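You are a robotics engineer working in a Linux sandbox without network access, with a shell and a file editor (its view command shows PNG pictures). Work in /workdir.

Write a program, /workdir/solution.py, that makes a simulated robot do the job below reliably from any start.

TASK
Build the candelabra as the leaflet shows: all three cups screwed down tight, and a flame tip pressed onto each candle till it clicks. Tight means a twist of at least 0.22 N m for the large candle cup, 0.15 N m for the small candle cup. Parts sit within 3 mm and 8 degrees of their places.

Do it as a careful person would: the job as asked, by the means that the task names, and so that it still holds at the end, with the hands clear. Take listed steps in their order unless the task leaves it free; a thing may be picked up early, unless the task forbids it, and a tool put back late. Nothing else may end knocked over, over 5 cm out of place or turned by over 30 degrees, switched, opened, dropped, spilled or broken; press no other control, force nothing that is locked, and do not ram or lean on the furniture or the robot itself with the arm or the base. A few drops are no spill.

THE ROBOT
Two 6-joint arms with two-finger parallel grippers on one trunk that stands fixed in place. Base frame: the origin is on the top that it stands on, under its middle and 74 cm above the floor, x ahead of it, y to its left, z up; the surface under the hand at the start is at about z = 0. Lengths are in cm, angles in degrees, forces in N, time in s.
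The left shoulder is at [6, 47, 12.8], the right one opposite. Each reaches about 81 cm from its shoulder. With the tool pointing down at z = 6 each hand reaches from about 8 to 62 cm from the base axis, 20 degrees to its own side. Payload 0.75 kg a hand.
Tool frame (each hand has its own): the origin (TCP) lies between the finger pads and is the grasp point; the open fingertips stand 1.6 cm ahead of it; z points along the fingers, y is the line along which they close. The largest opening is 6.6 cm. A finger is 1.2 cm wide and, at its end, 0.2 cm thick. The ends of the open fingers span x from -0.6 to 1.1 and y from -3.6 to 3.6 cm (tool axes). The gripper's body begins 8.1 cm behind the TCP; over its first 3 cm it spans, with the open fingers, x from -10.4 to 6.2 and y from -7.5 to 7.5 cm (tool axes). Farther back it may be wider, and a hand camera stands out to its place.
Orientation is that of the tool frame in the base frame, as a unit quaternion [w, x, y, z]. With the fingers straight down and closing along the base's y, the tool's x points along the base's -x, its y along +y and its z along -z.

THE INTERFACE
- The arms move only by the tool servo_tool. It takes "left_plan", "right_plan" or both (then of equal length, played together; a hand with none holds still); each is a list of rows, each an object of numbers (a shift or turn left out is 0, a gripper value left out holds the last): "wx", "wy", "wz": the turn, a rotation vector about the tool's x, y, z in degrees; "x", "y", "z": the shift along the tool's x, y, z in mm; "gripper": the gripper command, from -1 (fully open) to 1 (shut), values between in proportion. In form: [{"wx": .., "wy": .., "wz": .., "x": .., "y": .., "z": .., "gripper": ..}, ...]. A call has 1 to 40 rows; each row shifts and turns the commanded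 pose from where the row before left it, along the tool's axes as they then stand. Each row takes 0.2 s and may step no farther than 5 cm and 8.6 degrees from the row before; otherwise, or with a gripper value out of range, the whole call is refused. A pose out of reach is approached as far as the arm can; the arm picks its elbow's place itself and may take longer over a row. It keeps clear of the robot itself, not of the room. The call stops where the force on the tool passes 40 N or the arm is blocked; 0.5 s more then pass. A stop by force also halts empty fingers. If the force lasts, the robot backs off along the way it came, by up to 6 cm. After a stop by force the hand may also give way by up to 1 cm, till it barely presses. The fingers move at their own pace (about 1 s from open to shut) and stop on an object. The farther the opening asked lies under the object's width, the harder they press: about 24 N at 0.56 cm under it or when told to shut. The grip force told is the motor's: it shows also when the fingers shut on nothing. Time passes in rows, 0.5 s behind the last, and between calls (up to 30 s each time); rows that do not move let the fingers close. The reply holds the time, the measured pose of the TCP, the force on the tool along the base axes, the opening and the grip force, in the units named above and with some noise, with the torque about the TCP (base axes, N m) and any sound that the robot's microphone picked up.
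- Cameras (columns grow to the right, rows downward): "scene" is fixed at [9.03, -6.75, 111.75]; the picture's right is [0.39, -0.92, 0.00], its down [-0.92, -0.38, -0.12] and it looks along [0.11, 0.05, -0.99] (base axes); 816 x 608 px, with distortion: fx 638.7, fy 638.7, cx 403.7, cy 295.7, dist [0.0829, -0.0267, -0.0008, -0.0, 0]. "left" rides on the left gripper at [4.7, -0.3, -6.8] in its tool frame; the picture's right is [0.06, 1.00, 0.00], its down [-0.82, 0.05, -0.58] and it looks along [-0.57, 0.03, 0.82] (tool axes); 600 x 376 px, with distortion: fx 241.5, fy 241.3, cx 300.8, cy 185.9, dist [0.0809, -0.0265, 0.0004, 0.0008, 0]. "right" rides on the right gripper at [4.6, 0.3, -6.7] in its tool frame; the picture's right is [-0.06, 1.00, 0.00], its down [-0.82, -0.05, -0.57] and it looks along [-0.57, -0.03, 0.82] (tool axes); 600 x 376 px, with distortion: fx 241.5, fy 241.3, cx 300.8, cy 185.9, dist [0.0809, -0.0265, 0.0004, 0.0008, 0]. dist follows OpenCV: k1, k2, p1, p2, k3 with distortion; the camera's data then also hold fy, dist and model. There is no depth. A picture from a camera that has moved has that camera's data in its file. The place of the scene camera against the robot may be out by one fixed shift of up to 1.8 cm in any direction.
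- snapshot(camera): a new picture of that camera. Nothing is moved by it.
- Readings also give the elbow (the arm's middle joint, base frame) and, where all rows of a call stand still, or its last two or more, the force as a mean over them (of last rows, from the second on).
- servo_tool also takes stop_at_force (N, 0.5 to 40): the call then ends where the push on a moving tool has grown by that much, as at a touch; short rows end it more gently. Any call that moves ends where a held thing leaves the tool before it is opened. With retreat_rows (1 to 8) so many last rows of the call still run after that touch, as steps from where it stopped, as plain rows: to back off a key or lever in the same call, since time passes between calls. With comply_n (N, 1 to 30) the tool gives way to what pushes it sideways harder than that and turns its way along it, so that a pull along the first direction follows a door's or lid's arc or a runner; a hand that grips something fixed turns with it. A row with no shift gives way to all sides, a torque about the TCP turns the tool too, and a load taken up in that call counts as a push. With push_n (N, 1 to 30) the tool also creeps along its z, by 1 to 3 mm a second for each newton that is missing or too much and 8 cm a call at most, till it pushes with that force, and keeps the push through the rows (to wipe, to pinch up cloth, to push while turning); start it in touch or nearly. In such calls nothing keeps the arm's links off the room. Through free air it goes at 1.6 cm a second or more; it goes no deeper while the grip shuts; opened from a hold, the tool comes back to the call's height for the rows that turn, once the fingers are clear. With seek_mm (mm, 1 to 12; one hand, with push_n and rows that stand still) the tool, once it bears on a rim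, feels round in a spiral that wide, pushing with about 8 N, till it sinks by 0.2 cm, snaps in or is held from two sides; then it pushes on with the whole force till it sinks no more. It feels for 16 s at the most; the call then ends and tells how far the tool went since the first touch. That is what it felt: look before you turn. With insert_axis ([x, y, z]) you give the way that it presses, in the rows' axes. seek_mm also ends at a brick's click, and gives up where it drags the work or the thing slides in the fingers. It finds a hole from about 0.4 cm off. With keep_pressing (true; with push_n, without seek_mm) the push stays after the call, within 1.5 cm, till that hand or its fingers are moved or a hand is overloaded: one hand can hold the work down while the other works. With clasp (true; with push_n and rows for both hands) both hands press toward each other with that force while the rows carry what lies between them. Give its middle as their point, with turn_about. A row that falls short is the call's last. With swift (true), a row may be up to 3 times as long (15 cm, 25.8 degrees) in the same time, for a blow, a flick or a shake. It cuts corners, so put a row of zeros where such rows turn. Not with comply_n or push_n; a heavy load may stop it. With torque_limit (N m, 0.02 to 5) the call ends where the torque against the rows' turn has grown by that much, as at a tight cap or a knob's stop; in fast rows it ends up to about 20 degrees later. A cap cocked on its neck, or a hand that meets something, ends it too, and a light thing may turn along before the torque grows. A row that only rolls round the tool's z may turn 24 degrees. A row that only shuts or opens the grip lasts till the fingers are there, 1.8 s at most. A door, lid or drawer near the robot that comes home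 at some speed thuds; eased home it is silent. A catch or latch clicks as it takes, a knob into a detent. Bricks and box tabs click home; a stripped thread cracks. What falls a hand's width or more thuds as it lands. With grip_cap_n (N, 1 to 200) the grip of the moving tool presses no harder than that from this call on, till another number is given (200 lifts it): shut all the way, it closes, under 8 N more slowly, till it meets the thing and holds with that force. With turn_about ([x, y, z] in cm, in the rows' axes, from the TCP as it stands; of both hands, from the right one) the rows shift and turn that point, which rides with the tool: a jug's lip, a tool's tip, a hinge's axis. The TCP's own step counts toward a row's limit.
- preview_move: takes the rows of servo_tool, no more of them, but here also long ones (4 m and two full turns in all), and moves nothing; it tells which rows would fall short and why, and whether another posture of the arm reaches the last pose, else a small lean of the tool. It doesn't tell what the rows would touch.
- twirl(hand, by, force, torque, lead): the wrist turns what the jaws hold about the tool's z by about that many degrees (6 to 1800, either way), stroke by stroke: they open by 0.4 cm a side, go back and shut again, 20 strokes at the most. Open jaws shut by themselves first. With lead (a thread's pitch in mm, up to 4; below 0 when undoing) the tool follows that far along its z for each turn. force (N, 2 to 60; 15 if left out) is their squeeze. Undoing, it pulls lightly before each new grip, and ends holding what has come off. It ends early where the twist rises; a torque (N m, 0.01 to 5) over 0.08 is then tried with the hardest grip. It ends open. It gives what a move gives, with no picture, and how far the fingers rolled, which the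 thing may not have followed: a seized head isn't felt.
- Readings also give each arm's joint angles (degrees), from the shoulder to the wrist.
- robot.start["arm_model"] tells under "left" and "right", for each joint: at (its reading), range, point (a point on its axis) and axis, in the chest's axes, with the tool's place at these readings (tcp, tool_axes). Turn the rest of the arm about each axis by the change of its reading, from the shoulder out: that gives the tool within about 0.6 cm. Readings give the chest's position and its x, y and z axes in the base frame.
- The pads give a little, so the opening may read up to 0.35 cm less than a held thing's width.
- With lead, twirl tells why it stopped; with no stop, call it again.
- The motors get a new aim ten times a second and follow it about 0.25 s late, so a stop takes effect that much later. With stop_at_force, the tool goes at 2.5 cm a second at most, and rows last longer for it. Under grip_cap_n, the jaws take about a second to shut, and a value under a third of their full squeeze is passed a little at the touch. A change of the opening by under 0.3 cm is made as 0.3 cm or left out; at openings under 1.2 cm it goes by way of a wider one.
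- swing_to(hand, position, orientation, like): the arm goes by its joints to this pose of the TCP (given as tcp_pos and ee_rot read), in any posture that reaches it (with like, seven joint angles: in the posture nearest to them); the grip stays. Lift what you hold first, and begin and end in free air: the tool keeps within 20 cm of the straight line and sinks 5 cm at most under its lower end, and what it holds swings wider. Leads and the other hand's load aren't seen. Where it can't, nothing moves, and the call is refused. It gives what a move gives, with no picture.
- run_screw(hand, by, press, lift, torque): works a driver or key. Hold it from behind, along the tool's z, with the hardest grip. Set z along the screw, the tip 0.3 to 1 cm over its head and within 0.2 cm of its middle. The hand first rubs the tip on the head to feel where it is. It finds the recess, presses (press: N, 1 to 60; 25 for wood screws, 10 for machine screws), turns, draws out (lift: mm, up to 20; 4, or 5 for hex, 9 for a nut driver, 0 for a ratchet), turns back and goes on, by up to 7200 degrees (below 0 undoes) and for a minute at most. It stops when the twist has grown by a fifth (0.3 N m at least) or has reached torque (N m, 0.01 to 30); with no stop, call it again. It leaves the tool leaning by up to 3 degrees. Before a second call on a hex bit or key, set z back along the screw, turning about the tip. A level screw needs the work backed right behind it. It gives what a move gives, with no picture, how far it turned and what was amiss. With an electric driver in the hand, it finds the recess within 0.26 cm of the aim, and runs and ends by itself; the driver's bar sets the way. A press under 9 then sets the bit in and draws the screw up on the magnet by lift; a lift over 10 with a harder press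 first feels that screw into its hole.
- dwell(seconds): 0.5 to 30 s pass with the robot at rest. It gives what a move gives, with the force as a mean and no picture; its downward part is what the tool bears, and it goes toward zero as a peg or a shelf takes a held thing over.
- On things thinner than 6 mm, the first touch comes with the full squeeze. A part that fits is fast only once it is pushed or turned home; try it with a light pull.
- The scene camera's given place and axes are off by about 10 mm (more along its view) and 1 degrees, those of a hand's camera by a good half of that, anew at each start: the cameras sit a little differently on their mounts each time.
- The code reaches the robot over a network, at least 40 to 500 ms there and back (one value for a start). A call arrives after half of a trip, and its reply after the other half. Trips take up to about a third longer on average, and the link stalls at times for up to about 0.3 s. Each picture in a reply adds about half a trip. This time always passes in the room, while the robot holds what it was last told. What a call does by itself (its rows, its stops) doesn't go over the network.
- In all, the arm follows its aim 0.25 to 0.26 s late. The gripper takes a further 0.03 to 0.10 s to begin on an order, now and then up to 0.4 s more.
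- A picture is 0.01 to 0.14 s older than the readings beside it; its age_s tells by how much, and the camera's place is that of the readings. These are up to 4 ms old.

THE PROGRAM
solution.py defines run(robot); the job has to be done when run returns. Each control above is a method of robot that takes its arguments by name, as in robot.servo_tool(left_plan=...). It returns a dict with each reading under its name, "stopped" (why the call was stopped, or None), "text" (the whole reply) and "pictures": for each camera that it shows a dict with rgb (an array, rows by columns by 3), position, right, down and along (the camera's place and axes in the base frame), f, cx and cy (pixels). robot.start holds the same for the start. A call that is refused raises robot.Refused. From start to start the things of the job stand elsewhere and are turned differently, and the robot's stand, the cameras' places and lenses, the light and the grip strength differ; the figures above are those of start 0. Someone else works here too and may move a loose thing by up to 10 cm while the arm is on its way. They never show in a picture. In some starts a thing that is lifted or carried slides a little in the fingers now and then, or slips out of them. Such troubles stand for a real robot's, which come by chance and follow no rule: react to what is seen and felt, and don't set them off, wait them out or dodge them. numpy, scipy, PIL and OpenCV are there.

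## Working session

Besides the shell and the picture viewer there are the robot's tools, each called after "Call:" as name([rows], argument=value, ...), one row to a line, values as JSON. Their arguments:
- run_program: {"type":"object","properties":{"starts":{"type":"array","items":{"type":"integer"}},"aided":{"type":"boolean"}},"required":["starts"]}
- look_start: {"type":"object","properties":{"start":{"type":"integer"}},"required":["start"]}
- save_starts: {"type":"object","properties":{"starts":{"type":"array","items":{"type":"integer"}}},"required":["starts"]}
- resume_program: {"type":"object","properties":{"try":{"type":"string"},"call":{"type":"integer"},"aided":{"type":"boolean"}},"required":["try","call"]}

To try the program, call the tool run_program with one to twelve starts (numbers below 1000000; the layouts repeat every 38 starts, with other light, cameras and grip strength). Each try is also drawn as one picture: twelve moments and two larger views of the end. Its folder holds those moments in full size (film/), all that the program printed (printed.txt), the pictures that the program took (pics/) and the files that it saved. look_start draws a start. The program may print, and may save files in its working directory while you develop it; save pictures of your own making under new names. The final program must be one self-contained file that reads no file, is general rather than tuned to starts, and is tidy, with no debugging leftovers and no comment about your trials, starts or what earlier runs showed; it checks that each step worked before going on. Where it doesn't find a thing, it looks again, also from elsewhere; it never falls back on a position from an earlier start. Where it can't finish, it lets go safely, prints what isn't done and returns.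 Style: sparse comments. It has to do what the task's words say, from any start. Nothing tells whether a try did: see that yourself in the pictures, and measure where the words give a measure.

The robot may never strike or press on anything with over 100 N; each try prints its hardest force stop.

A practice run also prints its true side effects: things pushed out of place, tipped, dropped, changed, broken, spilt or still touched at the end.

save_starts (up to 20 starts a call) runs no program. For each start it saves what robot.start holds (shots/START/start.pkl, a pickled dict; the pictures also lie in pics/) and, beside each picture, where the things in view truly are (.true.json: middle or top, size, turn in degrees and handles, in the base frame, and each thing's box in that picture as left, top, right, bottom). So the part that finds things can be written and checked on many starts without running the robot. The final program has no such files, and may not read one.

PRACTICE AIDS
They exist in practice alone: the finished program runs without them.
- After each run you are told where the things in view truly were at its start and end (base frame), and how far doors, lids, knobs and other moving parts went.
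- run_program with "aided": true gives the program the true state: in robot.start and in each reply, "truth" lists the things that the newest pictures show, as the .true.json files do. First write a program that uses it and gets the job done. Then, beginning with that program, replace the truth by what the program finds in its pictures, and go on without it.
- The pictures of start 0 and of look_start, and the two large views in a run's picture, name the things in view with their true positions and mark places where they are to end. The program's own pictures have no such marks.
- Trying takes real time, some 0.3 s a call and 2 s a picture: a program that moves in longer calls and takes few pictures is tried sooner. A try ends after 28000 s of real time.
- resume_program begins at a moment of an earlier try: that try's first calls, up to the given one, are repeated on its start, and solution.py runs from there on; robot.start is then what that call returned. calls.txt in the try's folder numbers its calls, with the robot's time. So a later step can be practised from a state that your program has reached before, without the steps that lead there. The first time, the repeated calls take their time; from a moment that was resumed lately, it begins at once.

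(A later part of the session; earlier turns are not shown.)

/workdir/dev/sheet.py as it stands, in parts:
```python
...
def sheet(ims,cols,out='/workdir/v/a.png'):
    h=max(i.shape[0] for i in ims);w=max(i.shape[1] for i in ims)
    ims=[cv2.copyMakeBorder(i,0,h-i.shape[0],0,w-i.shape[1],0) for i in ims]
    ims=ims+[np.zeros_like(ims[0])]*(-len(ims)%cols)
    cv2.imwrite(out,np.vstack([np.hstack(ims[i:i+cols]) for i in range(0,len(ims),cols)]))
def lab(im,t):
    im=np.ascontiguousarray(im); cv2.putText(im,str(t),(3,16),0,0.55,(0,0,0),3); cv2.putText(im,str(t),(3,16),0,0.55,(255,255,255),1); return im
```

Call:
run_program(starts=[125,126,127,129,147,159,149,191,152,200,208,217])

```text
start 125: the program ran to its end; ended at 2140 s after 1505 calls; force stops 0; side effects: none; picture: runs/052_start125/film.png
truly, at the start (base frame, cm): candelabra foot middle [12.9, -3.8, 9.9], turned 92.0 degrees; vase column middle [21.4, 7.4, 2.4], turned 21.0 degrees; column bead middle [30.1, -47.9, 1.0], turned -167.0 degrees; arm hub middle [44.1, 32.1, 1.4], turned 137.0 degrees; upper column middle [27.8, -1.6, 2.8], turned 70.0 degrees; large drip pan middle [35.3, -23.6, 2.6], turned -86.0 degrees; candle arm middle [14.3, 19.6, 0.7], turned 126.0 degrees; small drip pan middle [36.0, -32.0, 2.6], turned -86.0 degrees; candle arm middle [40.9, 20.9, 0.7], turned -70.0 degrees; small drip pan middle [34.7, -15.1, 2.6], turned -86.0 degrees; battery candle middle [16.9, -29.8, 3.4], turned 169.0 degrees; battery candle middle [10.2, -35.6, 3.4], turned 85.0 degrees; battery candle middle [38.9, -43.9, 3.4], turned 97.0 degrees; large candle cup middle [24.5, 42.2, 1.7], turned 128.0 degrees; small candle cup middle [25.2, -31.2, 1.7], turned 164.0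 degrees; small candle cup middle [15.6, -17.3, 1.7], turned -124.0 degrees
truly, at the end (base frame, cm): candelabra foot middle [21.8, -8.8, 9.9], turned 66.0 degrees; vase column middle [21.8, -8.8, 5.4], turned 130.0 degrees; column bead middle [21.9, -8.8, 8.8], turned 66.0 degrees; arm hub middle [21.8, -8.9, 11.2], turned -177.0 degrees; upper column middle [21.8, -8.8, 15.4], turned 127.0 degrees; large drip pan middle [21.9, -8.9, 18.7], turned -118.0 degrees; candle arm middle [26.9, -8.6, 13.5], turned 3.0 degrees; small drip pan middle [29.8, -8.4, 15.8], turned 114.0 degrees; candle arm middle [16.7, -9.1, 13.5], turned -177.0 degrees; small drip pan middle [13.8, -9.3, 15.8], turned -115.0 degrees; battery candle middle [13.6, -9.3, 20.7], turned 55.0 degrees; battery candle middle [21.9, -8.9, 23.6], turned -82.0 degrees; battery candle middle [29.9, -8.4, 20.7], turned 39.0 degrees; large candle cup middle [21.8, -8.8, 20.3], turned -161.0 degrees; small candle cup middle [29.9, -8.4, 17.4], turned -161.0 degrees; small candle cup middle [13.7, -9.3, 17.4], turned -12.0 degrees
Trouble: the hub is not yet home.
The candelabra is built.

start 126: the program ran to its end; ended at 2624 s after 1585 calls; force stops 0; side effects: none; picture: runs/052_start126/film.png
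truly, at the start (base frame, cm): candelabra foot middle [10.4, -17.4, 9.9], turned 110.0 degrees; vase column middle [28.6, 2.5, 2.4], turned -13.0 degrees; column bead middle [39.4, -14.0, 1.0], turned 114.0 degrees; arm hub middle [25.2, 21.7, 1.4], turned 150.0 degrees; upper column middle [37.2, -8.8, 2.8], turned 105.0 degrees; large drip pan middle [26.8, -26.9, 2.6], turned -90.0 degrees; candle arm middle [21.3, 37.9, 0.7], turned -69.0 degrees; small drip pan middle [26.8, -35.4, 2.6], turned -90.0 degrees; candle arm middle [49.1, 22.6, 0.7], turned -95.0 degrees; small drip pan middle [26.8, -18.4, 2.6], turned -90.0 degrees; battery candle middle [41.0, 3.6, 3.4], turned 33.0 degrees; battery candle middle [29.4, -6.3, 3.4], turned -151.0 degrees; battery candle middle [50.5, -31.7, 3.4], turned 162.0 degrees; large candle cup middle [14.7, -2.7, 1.7], turned 145.0 degrees; small candle cup middle [27.8, 10.1, 1.7], turned -101.0 degrees; small candle cup middle [45.1, -3.8, 1.7], turned 26.0 degrees
truly, at the end (base frame, cm): candelabra foot middle [22.3, 11.4, 9.9], turned 99.0 degrees; vase column middle [22.4, 11.4, 5.4], turned -47.0 degrees; arm hub middle [22.4, 11.4, 11.2], turned 176.0 degrees; large drip pan middle [22.3, 11.3, 18.7], turned 147.0 degrees; candle arm middle [17.3, 11.8, 13.5], turned 176.0 degrees; small drip pan middle [30.3, 10.8, 15.8], turned 164.0 degrees; candle arm middle [27.4, 11.0, 13.5], turned -4.0 degrees; small drip pan middle [14.3, 11.9, 15.8], turned -20.0 degrees; battery candle middle [30.5, 10.8, 20.7], turned 15.0 degrees; battery candle middle [14.2, 12.0, 20.7], turned 127.0 degrees; battery candle middle [22.3, 11.4, 23.6], turned 130.0 degrees; large candle cup middle [22.3, 11.4, 20.3], turned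 -142.0 degrees; small candle cup middle [30.5, 10.8, 17.4], turned 61.0 degrees; small candle cup middle [14.3, 12.0, 17.4], turned 103.0 degrees; flame tip middle [30.5, 10.8, 25.0], turned -108.0 degrees; flame tip middle [14.1, 12.1, 25.0], turned -38.0 degrees
Trouble: the hub is not yet home.
Trouble: the right hand lost its load.
The candelabra is built.

start 127: the program ran to its end; ended at 1326 s after 729 calls; force stops 0; side effects: none; picture: runs/052_start127/film.png
truly, at the start (base frame, cm): candelabra foot middle [37.6, -14.3, 9.9], turned -80.0 degrees; vase column middle [15.8, -18.5, 2.4], turned -69.0 degrees; column bead middle [22.4, -13.6, 1.0], turned 4.0 degrees; arm hub middle [23.9, 28.6, 1.4], turned 101.0 degrees; upper column middle [30.5, -54.3, 2.8], turned -161.0 degrees; large drip pan middle [36.7, -37.5, 2.6], turned -90.0 degrees; candle arm middle [50.5, -0.2, 0.7], turned 128.0 degrees; small drip pan middle [36.7, -46.0, 2.6], turned -90.0 degrees; candle arm middle [35.4, -4.0, 0.7], turned 1.0 degrees; small drip pan middle [36.7, -29.0, 2.6], turned -90.0 degrees; battery candle middle [11.6, -6.5, 3.4], turned 6.0 degrees; battery candle middle [26.7, -38.3, 3.4], turned 155.0 degrees; battery candle middle [18.6, -26.9, 3.4], turned 107.0 degrees; large candle cup middle [16.8, -5.5, 1.7], turned -145.0 degrees; small candle cup middle [55.0, -34.5, 1.7], turned 29.0 degrees; small candle cup middle [27.2, -19.6, 1.7], turned -61.0 degrees
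truly, at the end (base frame, cm): candelabra foot middle [20.3, 8.4, 9.9], turned -51.0 degrees; vase column middle [20.3, 8.5, 5.4], turned 70.0 degrees; arm hub middle [20.3, 8.5, 11.2], turned 173.0 degrees; upper column middle [20.3, 8.4, 15.4], turned 160.0 degrees; large drip pan middle [20.3, 8.4, 18.7], turned 100.0 degrees; candle arm middle [50.5, -0.2, 0.7], turned 128.0 degrees; small drip pan middle [36.6, -46.0, 2.6], turned -90.0 degrees; candle arm middle [25.3, 7.9, 13.5], turned -7.0 degrees; small drip pan middle [36.6, -29.0, 2.6], turned -90.0 degrees; battery candle middle [11.6, -6.5, 3.4], turned 6.0 degrees; battery candle middle [26.7, -38.3, 3.4], turned 155.0 degrees; battery candle middle [18.6, -26.9, 3.4], turned 107.0 degrees; large candle cup middle [20.3, 8.4, 20.3], turned 153.0 degrees; small candle cup middle [55.0, -34.5, 1.7], turned 29.0 degrees; small candle cup middle [27.2, -19.6, 1.7], turned -61.0 degrees; flame tip middle [34.0, 21.9, 3.7], turned -91.0 degrees
Trouble: the hub is not where it was.
Trouble: neither hand can take the arm to its place.
Trouble: neither hand can take the arm to its place.
Trouble: neither hand can take the arm to its place.
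Trouble: neither hand can take the arm to its place.
Trouble: neither hand can take the arm to its place.
Trouble: neither hand can take the arm to its place.
Trouble: neither hand can take the arm to its place.
Trouble: neither hand can take the arm to its place.
Trouble: neither hand can take the arm to its place.
Trouble: neither hand can take the arm to its place.
Giving up: it went wrong too often. Not fitted: arm, small pan, small pan, small cup, small cup, candle, candle, candle, flame, flame, flame.

start 129: the program ran to its end; ended at 2219 s after 1536 calls; force stops 0; side effects: none; picture: runs/052_start129/film.png
truly, at the start (base frame, cm): candelabra foot middle [37.0, -4.7, 9.9], turned -108.0 degrees; vase column middle [21.0, 2.7, 2.4], turned -46.0 degrees; column bead middle [6.1, -8.8, 1.0], turned -160.0 degrees; arm hub middle [19.7, 27.8, 1.4], turned 48.0 degrees; upper column middle [47.1, -15.9, 2.8], turned -13.0 degrees; large drip pan middle [35.1, -31.0, 2.6], turned -90.0 degrees; candle arm middle [24.1, 11.0, 0.7], turned -81.0 degrees; small drip pan middle [35.1, -39.5, 2.6], turned -90.0 degrees; candle arm middle [50.3, 0.8, 0.7], turned 98.0 degrees; small drip pan middle [35.1, -22.5, 2.6], turned -90.0 degrees; battery candle middle [26.1, -31.9, 3.4], turned -131.0 degrees; battery candle middle [24.4, -38.6, 3.4], turned -9.0 degrees; battery candle middle [21.4, -20.5, 3.4], turned -138.0 degrees; large candle cup middle [55.8, 30.0, 1.7], turned 96.0 degrees; small candle cup middle [16.4, -5.4, 1.7], turned 125.0 degrees; small candle cup middle [55.1, -38.7, 1.7], turned 84.0 degrees
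truly, at the end (base frame, cm): candelabra foot middle [24.7, -11.0, 9.9], turned -23.0 degrees; vase column middle [24.7, -11.1, 5.4], turned -43.0 degrees; column bead middle [24.6, -11.0, 8.8], turned -142.0 degrees; arm hub middle [24.6, -11.0, 11.2], turned 176.0 degrees; upper column middle [24.7, -11.0, 15.4], turned 2.0 degrees; large drip pan middle [24.7, -11.0, 18.7], turned 136.0 degrees; candle arm middle [19.6, -10.6, 13.5], turned 176.0 degrees; small drip pan middle [16.6, -10.5, 15.8], turned -36.0 degrees; candle arm middle [29.7, -11.3, 13.5], turned -4.0 degrees; small drip pan middle [32.8, -11.5, 15.8], turned -108.0 degrees; battery candle middle [16.5, -10.4, 20.7], turned 78.0 degrees; battery candle middle [32.8, -11.6, 20.7], turned -151.0 degrees; battery candle middle [24.7, -11.1, 23.6], turned -139.0 degrees; large candle cup middle [24.7, -11.0, 20.3], turned -115.0 degrees; small candle cup middle [32.7, -11.5, 17.4], turned 78.0 degrees; small candle cup middle [16.5, -10.4, 17.4], turned 143.0 degrees
Trouble: the right hand lost its load.
The candelabra is built.

start 147: the program ran to its end; ended at 2389 s after 1535 calls; force stops 0; side effects: none; picture: runs/052_start147/film.png
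truly, at the start (base frame, cm): candelabra foot middle [39.2, 0.5, 9.9], turned 174.0 degrees; vase column middle [9.0, 18.6, 2.4], turned 156.0 degrees; column bead middle [14.6, -16.9, 1.0], turned -79.0 degrees; arm hub middle [22.0, 16.0, 1.4], turned -20.0 degrees; upper column middle [16.8, -4.4, 2.8], turned 95.0 degrees; large drip pan middle [30.2, -21.1, 2.6], turned -96.0 degrees; candle arm middle [47.7, 28.8, 0.7], turned 122.0 degrees; small drip pan middle [29.2, -29.5, 2.6], turned -96.0 degrees; candle arm middle [34.7, 39.6, 1.5], turned 132.0 degrees; small drip pan middle [31.1, -12.6, 2.6], turned -96.0 degrees; battery candle middle [26.7, -2.8, 3.4], turned -111.0 degrees; battery candle middle [42.9, -13.0, 3.4], turned -127.0 degrees; battery candle middle [42.6, -44.1, 3.4], turned 10.0 degrees; large candle cup middle [24.5, 25.9, 1.7], turned 61.0 degrees; small candle cup middle [50.1, -30.0, 1.7], turned -134.0 degrees; small candle cup middle [33.7, -46.6, 1.7], turned 158.0 degrees
truly, at the end (base frame, cm): candelabra foot middle [22.3, 10.9, 9.9], turned -175.0 degrees; vase column middle [22.3, 10.9, 5.4], turned -17.0 degrees; arm hub middle [22.3, 10.8, 11.2], turned 178.0 degrees; upper column middle [22.3, 10.8, 15.4], turned 86.0 degrees; large drip pan middle [22.2, 10.8, 18.7], turned 1.0 degrees; candle arm middle [27.4, 10.7, 13.5], turned -2.0 degrees; small drip pan middle [14.1, 11.1, 15.8], turned -144.0 degrees; candle arm middle [17.2, 11.0, 13.5], turned 178.0 degrees; small drip pan middle [30.3, 10.6, 15.8], turned -7.0 degrees; battery candle middle [14.1, 11.0, 20.7], turned 156.0 degrees; battery candle middle [35.2, -7.7, 1.0], turned 99.0 degrees; battery candle middle [30.5, 10.6, 20.7], turned -156.0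 degrees; large candle cup middle [22.3, 10.9, 20.3], turned -140.0 degrees; small candle cup middle [14.2, 11.1, 17.4], turned -159.0 degrees; small candle cup middle [30.4, 10.6, 17.4], turned -102.0 degrees; flame tip middle [14.0, 11.0, 25.0], turned 7.0 degrees
The candelabra is built.

start 159: the program ran to its end; ended at 2979 s after 1684 calls; force stops 0; side effects: none; picture: runs/052_start159/film.png
truly, at the start (base frame, cm): candelabra foot middle [43.0, 3.4, 9.9], turned -88.0 degrees; vase column middle [11.1, 18.4, 2.4], turned 141.0 degrees; column bead middle [37.3, -49.4, 1.0], turned 65.0 degrees; arm hub middle [22.7, 10.7, 1.4], turned -157.0 degrees; upper column middle [47.3, -34.9, 2.8], turned -10.0 degrees; large drip pan middle [33.5, -23.9, 2.6], turned -87.0 degrees; candle arm middle [17.2, 28.2, 0.7], turned 28.0 degrees; small drip pan middle [33.9, -32.4, 2.6], turned -87.0 degrees; candle arm middle [32.8, 0.0, 0.7], turned 130.0 degrees; small drip pan middle [33.2, -15.4, 2.6], turned -87.0 degrees; battery candle middle [48.6, -15.9, 3.4], turned 49.0 degrees; battery candle middle [19.6, -36.8, 3.4], turned 138.0 degrees; battery candle middle [24.5, -12.6, 3.4], turned 168.0 degrees; large candle cup middle [28.2, 25.5, 1.7], turned -48.0 degrees; small candle cup middle [9.3, -6.6, 1.7], turned 33.0 degrees; small candle cup middle [33.5, -40.2, 1.7], turned -17.0 degrees
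truly, at the end (base frame, cm): candelabra foot middle [23.1, -7.8, 9.9], turned -122.0 degrees; vase column middle [23.0, -7.8, 5.4], turned -9.0 degrees; arm hub middle [23.0, -7.8, 11.2], turned 171.0 degrees; large drip pan middle [23.1, -7.9, 18.7], turned 147.0 degrees; candle arm middle [28.0, -8.6, 13.5], turned -9.0 degrees; small drip pan middle [30.9, -9.0, 15.8], turned 56.0 degrees; candle arm middle [18.0, -7.0, 13.5], turned 171.0 degrees; small drip pan middle [15.0, -6.5, 15.8], turned 139.0 degrees; battery candle middle [23.1, -7.8, 23.6], turned 99.0 degrees; battery candle middle [31.1, -9.1, 20.7], turned 13.0 degrees; battery candle middle [15.0, -6.5, 20.7], turned -127.0 degrees; large candle cup middle [23.1, -7.8, 20.3], turned 28.0 degrees; small candle cup middle [15.0, -6.5, 17.4], turned 20.0 degrees; small candle cup middle [31.0, -9.1, 17.4], turned 56.0 degrees; flame tip middle [31.2, -9.1, 25.0], turned -91.0 degrees; flame tip middle [23.1, -7.8, 27.9], turned -9.0 degrees
Trouble: the large cup is not where it was.
The candelabra is built.

start 149: the program ran to its end; ended at 2157 s after 1499 calls; force stops 0; side effects: none; picture: runs/052_start149/film.png
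truly, at the start (base frame, cm): candelabra foot middle [17.6, -5.3, 9.9], turned 24.0 degrees; vase column middle [20.3, 7.0, 2.4], turned -60.0 degrees; column bead middle [-0.7, -20.6, 1.0], turned -73.0 degrees; arm hub middle [4.5, 23.7, 1.4], turned -3.0 degrees; upper column middle [23.0, -40.6, 2.8], turned -101.0 degrees; large drip pan middle [32.8, -28.9, 2.6], turned -95.0 degrees; candle arm middle [17.2, 20.5, 0.7], turned -89.0 degrees; small drip pan middle [32.0, -37.3, 2.6], turned -95.0 degrees; candle arm middle [38.4, -3.9, 0.7], turned 5.0 degrees; small drip pan middle [33.6, -20.4, 2.6], turned -95.0 degrees; battery candle middle [15.7, -36.9, 3.4], turned 9.0 degrees; battery candle middle [33.9, -12.2, 3.4], turned 169.0 degrees; battery candle middle [24.0, -18.9, 3.4], turned -56.0 degrees; large candle cup middle [54.4, 18.8, 1.7], turned -173.0 degrees; small candle cup middle [17.3, -26.5, 1.7], turned 122.0 degrees; small candle cup middle [18.7, -18.5, 1.7], turned -12.0 degrees
truly, at the end (base frame, cm): candelabra foot middle [22.0, -9.1, 9.9], turned 24.0 degrees; vase column middle [22.0, -9.0, 5.4], turned -72.0 degrees; column bead middle [22.0, -9.0, 8.8], turned 111.0 degrees; arm hub middle [21.9, -9.0, 11.2], turned 177.0 degrees; upper column middle [22.0, -9.0, 15.4], turned 170.0 degrees; large drip pan middle [21.9, -9.0, 18.7], turned -108.0 degrees; candle arm middle [27.0, -9.3, 13.5], turned -3.0 degrees; small drip pan middle [13.8, -8.6, 15.8], turned 173.0 degrees; candle arm middle [16.8, -8.7, 13.5], turned 177.0 degrees; small drip pan middle [29.9, -9.4, 15.8], turned -113.0 degrees; battery candle middle [13.8, -8.5, 20.7], turned -158.0 degrees; battery candle middle [22.0, -9.0, 23.6], turned 132.0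 degrees; battery candle middle [30.0, -9.4, 20.7], turned -2.0 degrees; large candle cup middle [22.0, -9.1, 20.3], turned -127.0 degrees; small candle cup middle [13.8, -8.6, 17.4], turned -98.0 degrees; small candle cup middle [30.0, -9.4, 17.4], turned 123.0 degrees
Trouble: the small cup is not where it was.
The candelabra is built.

start 191: the program ran to its end; ended at 1398 s after 717 calls; force stops 0; side effects: none; picture: runs/052_start191/film.png
truly, at the start (base frame, cm): candelabra foot middle [20.3, 17.1, 9.9], turned -38.0 degrees; vase column middle [34.8, 6.8, 2.4], turned 163.0 degrees; column bead middle [37.4, -5.3, 1.0], turned 92.0 degrees; arm hub middle [26.3, 30.7, 1.4], turned -95.0 degrees; upper column middle [28.1, -6.1, 2.8], turned 28.0 degrees; large drip pan middle [33.5, -27.4, 2.6], turned -99.0 degrees; candle arm middle [47.7, 21.1, 0.7], turned -92.0 degrees; small drip pan middle [32.2, -35.8, 2.6], turned -99.0 degrees; candle arm middle [31.4, 38.8, 0.7], turned -126.0 degrees; small drip pan middle [34.9, -19.0, 2.6], turned -99.0 degrees; battery candle middle [20.8, -45.3, 3.4], turned -49.0 degrees; battery candle middle [18.9, -4.0, 3.4], turned 133.0 degrees; battery candle middle [43.8, -9.8, 3.4], turned -94.0 degrees; large candle cup middle [18.6, 34.3, 1.7], turned -178.0 degrees; small candle cup middle [16.4, -36.4, 1.7], turned -132.0 degrees; small candle cup middle [40.1, -48.6, 1.7], turned 87.0 degrees
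truly, at the end (base frame, cm): candelabra foot middle [20.7, 9.4, 9.9], turned -38.0 degrees; vase column middle [20.7, 9.4, 5.4], turned 175.0 degrees; arm hub middle [20.6, 9.4, 11.2], turned 170.0 degrees; large drip pan middle [20.7, 9.3, 18.7], turned 178.0 degrees; candle arm middle [25.6, 8.6, 13.5], turned -10.0 degrees; small drip pan middle [32.1, -35.8, 2.6], turned -99.0 degrees; candle arm middle [31.4, 38.9, 0.7], turned -126.0 degrees; small drip pan middle [34.7, -19.1, 2.6], turned -99.0 degrees; battery candle middle [20.8, -45.3, 3.4], turned -49.0 degrees; battery candle middle [18.9, -4.0, 3.4], turned 133.0 degrees; battery candle middle [43.8, -9.8, 3.4], turned -94.0 degrees; large candle cup middle [20.7, 9.4, 20.3], turned -153.0 degrees; small candle cup middle [16.4, -36.4, 1.7], turned -132.0 degrees; small candle cup middle [40.1, -48.6, 1.7], turned 87.0 degrees; flame tip middle [21.7, 29.8, 1.5], turned -91.0 degrees; flame tip middle [33.2, 25.1, 3.7], turned -90.0 degrees
Trouble: neither hand can take the arm to its place.
Trouble: neither hand can take the arm to its place.
Trouble: neither hand can take the arm to its place.
Trouble: neither hand can take the arm to its place.
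Trouble: neither hand can take the arm to its place.
Trouble: neither hand can take the arm to its place.
Trouble: neither hand can take the arm to its place.
Trouble: neither hand can take the arm to its place.
Trouble: neither hand can take the arm to its place.
Trouble: neither hand can take the arm to its place.
Giving up: it went wrong too often. Not fitted: arm, small pan, small pan, small cup, small cup, candle, candle, candle, flame, flame, flame.

start 152: the program ran to its end; ended at 1390 s after 611 calls; force stops 0; side effects: none; picture: runs/052_start152/film.png
truly, at the start (base frame, cm): candelabra foot middle [37.0, -4.0, 9.9], turned -66.0 degrees; vase column middle [18.1, -0.8, 2.4], turned -39.0 degrees; column bead middle [27.0, -16.4, 1.0], turned 101.0 degrees; arm hub middle [56.7, 20.8, 1.4], turned -80.0 degrees; upper column middle [24.4, -38.9, 2.8], turned -108.0 degrees; large drip pan middle [34.4, -29.2, 2.6], turned -91.0 degrees; candle arm middle [48.7, 13.9, 0.7], turned -94.0 degrees; small drip pan middle [34.2, -37.7, 2.6], turned -91.0 degrees; candle arm middle [19.9, 35.9, 0.7], turned 65.0 degrees; small drip pan middle [34.5, -20.7, 2.6], turned -91.0 degrees; battery candle middle [49.2, -39.3, 3.4], turned 47.0 degrees; battery candle middle [40.4, -51.0, 3.4], turned -83.0 degrees; battery candle middle [27.3, -22.8, 3.4], turned 81.0 degrees; large candle cup middle [34.4, 39.2, 1.7], turned -61.0 degrees; small candle cup middle [23.2, -8.4, 1.7], turned 72.0 degrees; small candle cup middle [47.3, -49.4, 1.7], turned -144.0 degrees
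truly, at the end (base frame, cm): candelabra foot middle [20.1, 10.2, 9.9], turned -50.0 degrees; vase column middle [20.1, 10.1, 5.4], turned -27.0 degrees; arm hub middle [20.1, 10.1, 11.2], turned 175.0 degrees; upper column middle [20.1, 10.2, 15.4], turned -157.0 degrees; large drip pan middle [20.1, 10.1, 18.7], turned 136.0 degrees; candle arm middle [48.7, 13.9, 0.7], turned -94.0 degrees; small drip pan middle [34.2, -37.7, 2.6], turned -91.0 degrees; candle arm middle [19.9, 35.9, 0.7], turned 65.0 degrees; small drip pan middle [34.5, -20.7, 2.6], turned -91.0 degrees; battery candle middle [49.2, -39.3, 3.4], turned 47.0 degrees; battery candle middle [40.4, -51.0, 3.4], turned -83.0 degrees; battery candle middle [27.3, -22.8, 3.4], turned 81.0 degrees; large candle cup middle [20.1, 10.2, 20.3], turned -72.0 degrees; small candle cup middle [23.2, -8.4, 1.7], turned 72.0 degrees; small candle cup middle [47.3, -49.4, 1.7], turned -144.0 degrees; flame tip middle [34.1, 26.5, 3.7], turned -90.0 degrees
Trouble: the large cup is not where it was.
Trouble: neither hand can take the arm to its place.
Trouble: neither hand can take the arm to its place.
Trouble: neither hand can take the arm to its place.
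Trouble: neither hand can take the arm to its place.
Trouble: neither hand can take the arm to its place.
Trouble: neither hand can take the arm to its place.
Trouble: neither hand can take the arm to its place.
Trouble: neither hand can take the arm to its place.
Trouble: neither hand can take the arm to its place.
Trouble: neither hand can take the arm to its place.
Giving up: it went wrong too often. Not fitted: arm, arm, small pan, small pan, small cup, small cup, candle, candle, candle, flame, flame, flame.

start 200: the program ran to its end; ended at 2128 s after 1535 calls; force stops 0; side effects: none; picture: runs/052_start200/film.png
truly, at the start (base frame, cm): candelabra foot middle [34.4, -5.1, 9.9], turned -179.0 degrees; vase column middle [31.1, 7.7, 2.4], turned -1.0 degrees; column bead middle [16.7, -31.1, 1.0], turned 113.0 degrees; arm hub middle [10.6, 22.3, 1.4], turned 166.0 degrees; upper column middle [13.0, 2.9, 2.8], turned -71.0 degrees; large drip pan middle [30.1, -26.0, 2.6], turned -90.0 degrees; candle arm middle [44.3, 38.8, 1.5], turned 63.0 degrees; small drip pan middle [30.1, -34.5, 2.6], turned -90.0 degrees; candle arm middle [42.2, 13.5, 0.7], turned -101.0 degrees; small drip pan middle [30.1, -17.5, 2.6], turned -90.0 degrees; battery candle middle [42.2, -16.0, 3.4], turned -168.0 degrees; battery candle middle [22.3, -26.5, 3.4], turned -90.0 degrees; battery candle middle [18.9, -5.6, 3.4], turned -32.0 degrees; large candle cup middle [8.6, -5.0, 1.7], turned 38.0 degrees; small candle cup middle [46.2, -25.7, 1.7], turned -14.0 degrees; small candle cup middle [10.0, -30.4, 1.7], turned 75.0 degrees
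truly, at the end (base frame, cm): candelabra foot middle [21.9, -8.0, 9.9], turned 175.0 degrees; vase column middle [21.9, -8.0, 5.4], turned 28.0 degrees; column bead middle [21.9, -7.9, 8.8], turned 129.0 degrees; arm hub middle [21.8, -7.9, 11.2], turned 0.0 degrees; large drip pan middle [21.9, -8.0, 18.7], turned 174.0 degrees; candle arm middle [16.7, -8.0, 13.5], turned -180.0 degrees; small drip pan middle [13.7, -8.0, 15.8], turned -151.0 degrees; candle arm middle [26.9, -7.9, 13.5], turned 0.0 degrees; small drip pan middle [29.8, -7.9, 15.8], turned -104.0 degrees; battery candle middle [30.0, -7.9, 20.7], turned -94.0 degrees; battery candle middle [13.6, -8.0, 20.7], turned 2.0 degrees; battery candle middle [21.9, -8.0, 23.6], turned -68.0 degrees; large candle cup middle [21.9, -8.0, 20.3], turned 50.0 degrees; small candle cup middle [13.7, -8.0, 17.4], turned 63.0 degrees; small candle cup middle [29.9, -7.9, 17.4], turned -163.0 degrees; flame tip middle [21.9, -8.0, 27.9], turned 158.0 degrees
Trouble: the hub is not yet home.
The candelabra is built.

start 208: the program ran to its end; ended at 2555 s after 1710 calls; force stops 12, the hardest at 53 N; side effects: none; picture: runs/052_start208/film.png
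truly, at the start (base frame, cm): candelabra foot middle [28.2, -1.6, 9.9], turned 121.0 degrees; vase column middle [46.0, 10.9, 2.4], turned 178.0 degrees; column bead middle [10.2, -11.8, 1.0], turned -161.0 degrees; arm hub middle [23.5, 30.1, 1.4], turned 133.0 degrees; upper column middle [52.5, -32.0, 2.8], turned 100.0 degrees; large drip pan middle [35.1, -26.0, 2.6], turned -90.0 degrees; candle arm middle [10.2, 28.3, 0.7], turned -51.0 degrees; small drip pan middle [35.1, -34.5, 2.6], turned -90.0 degrees; candle arm middle [35.8, 15.7, 2.7], turned 150.0 degrees; small drip pan middle [35.1, -17.5, 2.6], turned -90.0 degrees; battery candle middle [39.0, -44.3, 3.4], turned -51.0 degrees; battery candle middle [49.5, -38.3, 3.4], turned -158.0 degrees; battery candle middle [14.3, -27.3, 3.4], turned 142.0 degrees; large candle cup middle [17.1, 12.6, 1.7], turned -109.0 degrees; small candle cup middle [18.1, -19.3, 1.7], turned -80.0 degrees; small candle cup middle [21.5, -45.1, 1.7], turned 165.0 degrees
truly, at the end (base frame, cm): candelabra foot middle [24.7, -8.9, 9.9], turned 121.0 degrees; vase column middle [24.6, -8.9, 5.4], turned -105.0 degrees; arm hub middle [24.7, -8.9, 11.2], turned -3.0 degrees; upper column middle [24.7, -8.9, 15.4], turned -123.0 degrees; large drip pan middle [24.6, -9.0, 18.7], turned -36.0 degrees; candle arm middle [29.7, -9.1, 13.5], turned -3.0 degrees; small drip pan middle [16.5, -8.5, 15.8], turned 25.0 degrees; candle arm middle [19.6, -8.6, 13.5], turned 177.0 degrees; small drip pan middle [32.6, -9.3, 15.8], turned -93.0 degrees; battery candle middle [32.8, -9.3, 20.7], turned -89.0 degrees; battery candle middle [16.5, -8.5, 20.7], turned 112.0 degrees; battery candle middle [24.7, -8.9, 23.6],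 turned 35.0 degrees; large candle cup middle [24.7, -8.9, 20.3], turned 1.0 degrees; small candle cup middle [16.6, -8.5, 17.4], turned -53.0 degrees; small candle cup middle [32.8, -9.3, 17.4], turned -29.0 degrees; flame tip middle [16.4, -8.5, 25.0], turned -19.0 degrees
Trouble: the right hand lost its load.
Trouble: the fingers do not get round the small cup.
Trouble: the fingers do not get round the small cup.
Trouble: the flame is not where it was.
Trouble: the hand met something.
Trouble: the hand met something.
Trouble: the hand met something.
Trouble: the hand met something.
Trouble: the hand met something.
Trouble: the hand met something.
Trouble: the hand met something.
Trouble: the hand met something.
Trouble: the hand met something.
Trouble: the hand met something.
Trouble: the hand met something.
Trouble: the hand met something.
Giving up: it went wrong too often. Not fitted: flame, flame.

start 217: the program ran to its end; ended at 2715 s after 1511 calls; force stops 0; side effects: none; picture: runs/052_start217/film.png
truly, at the start (base frame, cm): candelabra foot middle [32.2, 2.9, 9.9], turned -180.0 degrees; vase column middle [42.8, -5.6, 2.4], turned -126.0 degrees; column bead middle [26.0, -10.3, 1.0], turned -140.0 degrees; arm hub middle [43.8, 3.8, 1.4], turned -88.0 degrees; upper column middle [36.6, -9.8, 2.8], turned -129.0 degrees; large drip pan middle [34.5, -26.0, 2.6], turned -94.0 degrees; candle arm middle [38.1, 20.7, 3.1], turned 155.0 degrees; small drip pan middle [34.0, -34.4, 2.6], turned -94.0 degrees; candle arm middle [12.9, -0.5, 0.7], turned 101.0 degrees; small drip pan middle [35.1, -17.5, 2.6], turned -94.0 degrees; battery candle middle [22.1, -45.1, 3.4], turned -40.0 degrees; battery candle middle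 [12.2, -30.7, 3.4], turned -13.0 degrees; large candle cup middle [19.4, 31.4, 1.7], turned -49.0 degrees; small candle cup middle [20.6, -21.6, 1.7], turned -122.0 degrees; small candle cup middle [47.7, -21.4, 1.7], turned 149.0 degrees; flame tip middle [32.8, 32.5, 3.7], turned -100.0 degrees
truly, at the end (base frame, cm): candelabra foot middle [23.1, 7.5, 9.9], turned 100.0 degrees; vase column middle [23.0, 7.4, 5.4], turned -121.0 degrees; arm hub middle [23.1, 7.4, 11.2], turned -15.0 degrees; large drip pan middle [23.1, 7.4, 18.7], turned -25.0 degrees; candle arm middle [28.0, 6.1, 13.5], turned -15.0 degrees; small drip pan middle [15.3, 9.4, 15.8], turned -153.0 degrees; candle arm middle [18.2, 8.7, 13.5], turned 165.0 degrees; small drip pan middle [30.9, 5.3, 15.8], turned 42.0 degrees; battery candle middle [31.0, 5.4, 20.7], turned 156.0 degrees; battery candle middle [15.2, 9.5, 20.7], turned -101.0 degrees; battery candle middle [23.1, 7.5, 23.6], turned 45.0 degrees; large candle cup middle [23.1, 7.5, 20.3], turned -70.0 degrees; small candle cup middle [30.9, 5.4, 17.4], turned 90.0 degrees; small candle cup middle [15.2, 9.5, 17.4], turned -27.0 degrees; flame tip middle [15.1, 9.5, 25.0], turned -146.0 degrees; flame tip middle [31.1, 5.3, 25.0], turned -21.0 degrees
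The candelabra is built.
```

View /workdir/runs/052_start147/film.png

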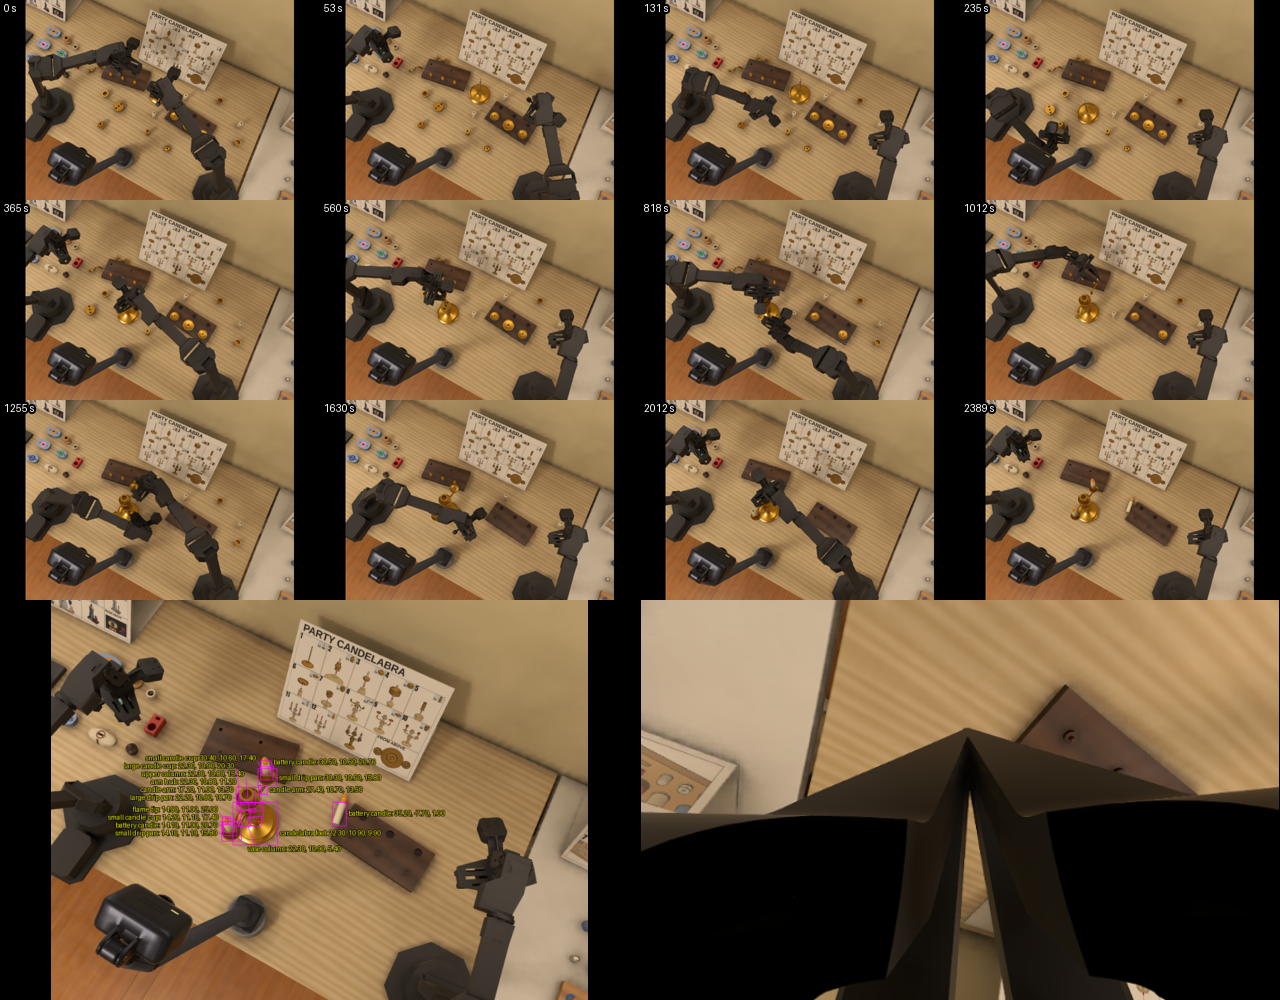

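```bash
cd /workdir; ls runs/052_start147 runs/052_start147/film; ls runs/052_start147/pics | grep png | sort -n | tail -22 | tr '\n' ' '; tail -30 runs/052_start147/calls.txt | tr '\n' ';'; cat dev/sheet.py
```

```text
runs/052_start147:
calls.txt
film
film.png
pics
printed.txt
solution.py

runs/052_start147/film:
00_0s.png
01_53s.png
02_131s.png
03_235s.png
04_365s.png
05_560s.png
06_818s.png
07_1012s.png
08_1255s.png
09_1630s.png
10_2012s.png
11_2389s.png
1389_right.png 1392_left.png 1396_left.png 1410_left.png 1422_left.png 1424_left.png 1427_left.png 1457_left.png 1461_left.png 1475_left.png 1485_left.png 1488_left.png 1491_left.png 1519_left.png 1523_left.png 1537_left.png 1548_left.png 1551_left.png 1554_left.png 1577_left.png 1581_left.png 1584_left.png 1506 2347.8 s servo_tool;1507 2348.9 s servo_tool;1508 2349.8 s servo_tool;1509 2350.1 s snapshot;1510 2351.6 s servo_tool;1511 2352.5 s servo_tool;1512 2352.7 s snapshot;1513 2354.2 s servo_tool;1514 2355.1 s servo_tool;1515 2355.3 s snapshot;1516 2357.8 s servo_tool;1517 2358.7 s servo_tool;1518 2359.8 s servo_tool;1519 2360.8 s servo_tool;1520 2361.7 s servo_tool;1521 2362.6 s servo_tool;1522 2363.5 s servo_tool;1523 2364.4 s servo_tool;1524 2365.5 s servo_tool;1525 2366.8 s servo_tool;1526 2367.9 s servo_tool;1527 2369.0 s servo_tool;1528 2370.5 s servo_tool;1529 2372.2 s servo_tool;1530 2373.6 s servo_tool;1531 2375.1 s servo_tool;1532 2376.6 s servo_tool;1533 2377.5 s servo_tool;1534 2381.9 s servo_tool;1535 2388.4 s servo_tool;import sys,pickle,cv2,numpy as np
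def sheet(ims,cols,out='/workdir/v/a.png'):
    h=max(i.shape[0] for i in ims);w=max(i.shape[1] for i in ims)
    ims=[cv2.copyMakeBorder(i,0,h-i.shape[0],0,w-i.shape[1],0) for i in ims]
    ims=ims+[np.zeros_like(ims[0])]*(-len(ims)%cols)
    cv2.imwrite(out,np.vstack([np.hstack(ims[i:i+cols]) for i in range(0,len(ims),cols)]))
def lab(im,t):
    im=np.ascontiguousarray(im); cv2.putText(im,str(t),(3,16),0,0.55,(0,0,0),3); cv2.putText(im,str(t),(3,16),0,0.55,(255,255,255),1); return im
```

```bash
cd /workdir; cp solution.py solution_052.py; cat > solution.py <<'E'
def run(robot):
    s=robot.start
    for k,v in s.items():
        if k.startswith(('left_','right_')): print(k,v)
    r=robot.snapshot(camera='left'); print([(t['name'],t['centre'] if 'centre' in t else t) for t in r['truth'] if 'candle' in t['name'] or 'flame' in t['name']][:8])
    robot.snapshot(camera='scene'); robot.snapshot(camera='right')
E
```

```text
(no output)
```

Call:
resume_program(try="052_start147", call=1533, aided=true)

```text
start 147: the program ran to its end; ended at 2379 s after 3 calls; force stops 0; side effects: none; picture: runs/053_start147/film.png
truly, at the start (base frame, cm): candelabra foot middle [39.2, 0.5, 9.9], turned 174.0 degrees; vase column middle [9.0, 18.6, 2.4], turned 156.0 degrees; column bead middle [14.6, -16.9, 1.0], turned -79.0 degrees; arm hub middle [22.0, 16.0, 1.4], turned -20.0 degrees; upper column middle [16.8, -4.4, 2.8], turned 95.0 degrees; large drip pan middle [30.2, -21.1, 2.6], turned -96.0 degrees; candle arm middle [47.7, 28.8, 0.7], turned 122.0 degrees; small drip pan middle [29.2, -29.5, 2.6], turned -96.0 degrees; candle arm middle [34.7, 39.6, 1.5], turned 132.0 degrees; small drip pan middle [31.1, -12.6, 2.6], turned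 -96.0 degrees; battery candle middle [26.7, -2.8, 3.4], turned -111.0 degrees; battery candle middle [42.9, -13.0, 3.4], turned -127.0 degrees; battery candle middle [42.6, -44.1, 3.4], turned 10.0 degrees; large candle cup middle [24.5, 25.9, 1.7], turned 61.0 degrees; small candle cup middle [50.1, -30.0, 1.7], turned -134.0 degrees; small candle cup middle [33.7, -46.6, 1.7], turned 158.0 degrees
truly, at the end (base frame, cm): candelabra foot middle [22.3, 10.9, 9.9], turned -175.0 degrees; vase column middle [22.3, 10.9, 5.4], turned -17.0 degrees; column bead middle [22.3, 10.9, 8.8], turned 163.0 degrees; arm hub middle [22.3, 10.8, 11.2], turned 178.0 degrees; upper column middle [22.3, 10.8, 15.4], turned 86.0 degrees; large drip pan middle [22.2, 10.8, 18.7], turned 1.0 degrees; candle arm middle [27.4, 10.7, 13.5], turned -2.0 degrees; small drip pan middle [14.1, 11.1, 15.8], turned -144.0 degrees; candle arm middle [17.2, 11.0, 13.5], turned 178.0 degrees; small drip pan middle [30.3, 10.6, 15.8], turned -7.0 degrees; battery candle middle [14.1, 11.0, 20.7], turned 156.0 degrees; battery candle middle [35.2, -7.7, 1.0], turned 99.0 degrees; battery candle middle [30.5, 10.6, 20.7], turned -156.0 degrees; large candle cup middle [22.3, 10.9, 20.3], turned -140.0 degrees; small candle cup middle [14.2, 11.1, 17.4], turned -159.0 degrees; small candle cup middle [30.4, 10.6, 17.4], turned -102.0 degrees
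left_tcp_pos [21.85, 12.7, 33.57]
left_ee_rot [0.027, 0.936, -0.331, 0.114]
left_force [-2.3, 6.5, -6.0]
left_wrist_torque [-0.14, 0.06, 0.05]
left_gripper_width 2.52
left_grasp_force 0.0
left_joint angles [69.5, -0.5, 0.0, 70.7, -8.2, 98.8, -151.6]
left_elbow [7.99, 41.59, 42.92]
right_tcp_pos [24.03, 6.09, 6.18]
right_ee_rot [-0.042, -0.051, 0.914, 0.399]
right_force [1.1, 2.0, -4.2]
right_wrist_torque [-0.09, 0.13, 0.05]
right_gripper_width 0.0
right_grasp_force 19.6
right_joint angles [62.2, 27.1, 0.0, 97.6, 63.2, 29.8, 5.9]
right_elbow [14.9, -30.2, 36.8]
[('candle arm', [27.4, 10.7, 13.5]), ('candle arm', [17.2, 11.0, 13.5]), ('battery candle', [14.1, 11.0, 20.7]), ('battery candle', [35.2, -7.7, 1.0]), ('battery candle', [30.5, 10.6, 20.7]), ('large candle cup', [22.3, 10.9, 20.3]), ('small candle cup', [14.2, 11.1, 17.4]), ('small candle cup', [30.4, 10.6, 17.4])]
```

```bash
cd /workdir; cp solution_052.py solution.py; cat > dev/pics.py <<'E'
import sys,glob; sys.path.insert(0,'/workdir/dev')
from sheet import *
run=sys.argv[1]; a,b=int(sys.argv[2]),int(sys.argv[3]); k=float(sys.argv[4]) if len(sys.argv)>4 else 1
fs=sorted([f for f in glob.glob(f'/workdir/runs/{run}/pics/*.png') if a<=int(f.split('/')[-1].split('_')[0])<=b],key=lambda f:int(f.split('/')[-1].split('_')[0]))
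sheet([lab(cv2.resize(cv2.imread(f),None,fx=k,fy=k,interpolation=cv2.INTER_AREA),f.split('/')[-1]) for f in fs],int(3/k)); print(len(fs))
E
python3 dev/pics.py 052_start147 1519 1590; sed -n '1476,1509p' runs/052_start147/calls.txt | tr '\n' ';' | sed 's/servo_tool//g'
```

```text
9
1476 2305.3 s ;1477 2306.2 s ;1478 2307.1 s ;1479 2310.8 s ;1480 2311.2 s snapshot;1481 2312.7 s ;1482 2313.6 s ;1483 2313.8 s snapshot;1484 2315.4 s ;1485 2316.3 s ;1486 2316.5 s snapshot;1487 2318.8 s ;1488 2319.7 s ;1489 2320.6 s ;1490 2321.5 s ;1491 2322.4 s ;1492 2323.4 s ;1493 2324.3 s ;1494 2325.2 s ;1495 2326.1 s ;1496 2327.0 s ;1497 2328.0 s ;1498 2328.9 s ;1499 2329.8 s ;1500 2336.7 s ;1501 2338.6 s ;1502 2340.6 s ;1503 2342.5 s ;1504 2344.4 s ;1505 2346.1 s ;1506 2347.8 s ;1507 2348.9 s ;1508 2349.8 s ;1509 2350.1 s snapshot;
```

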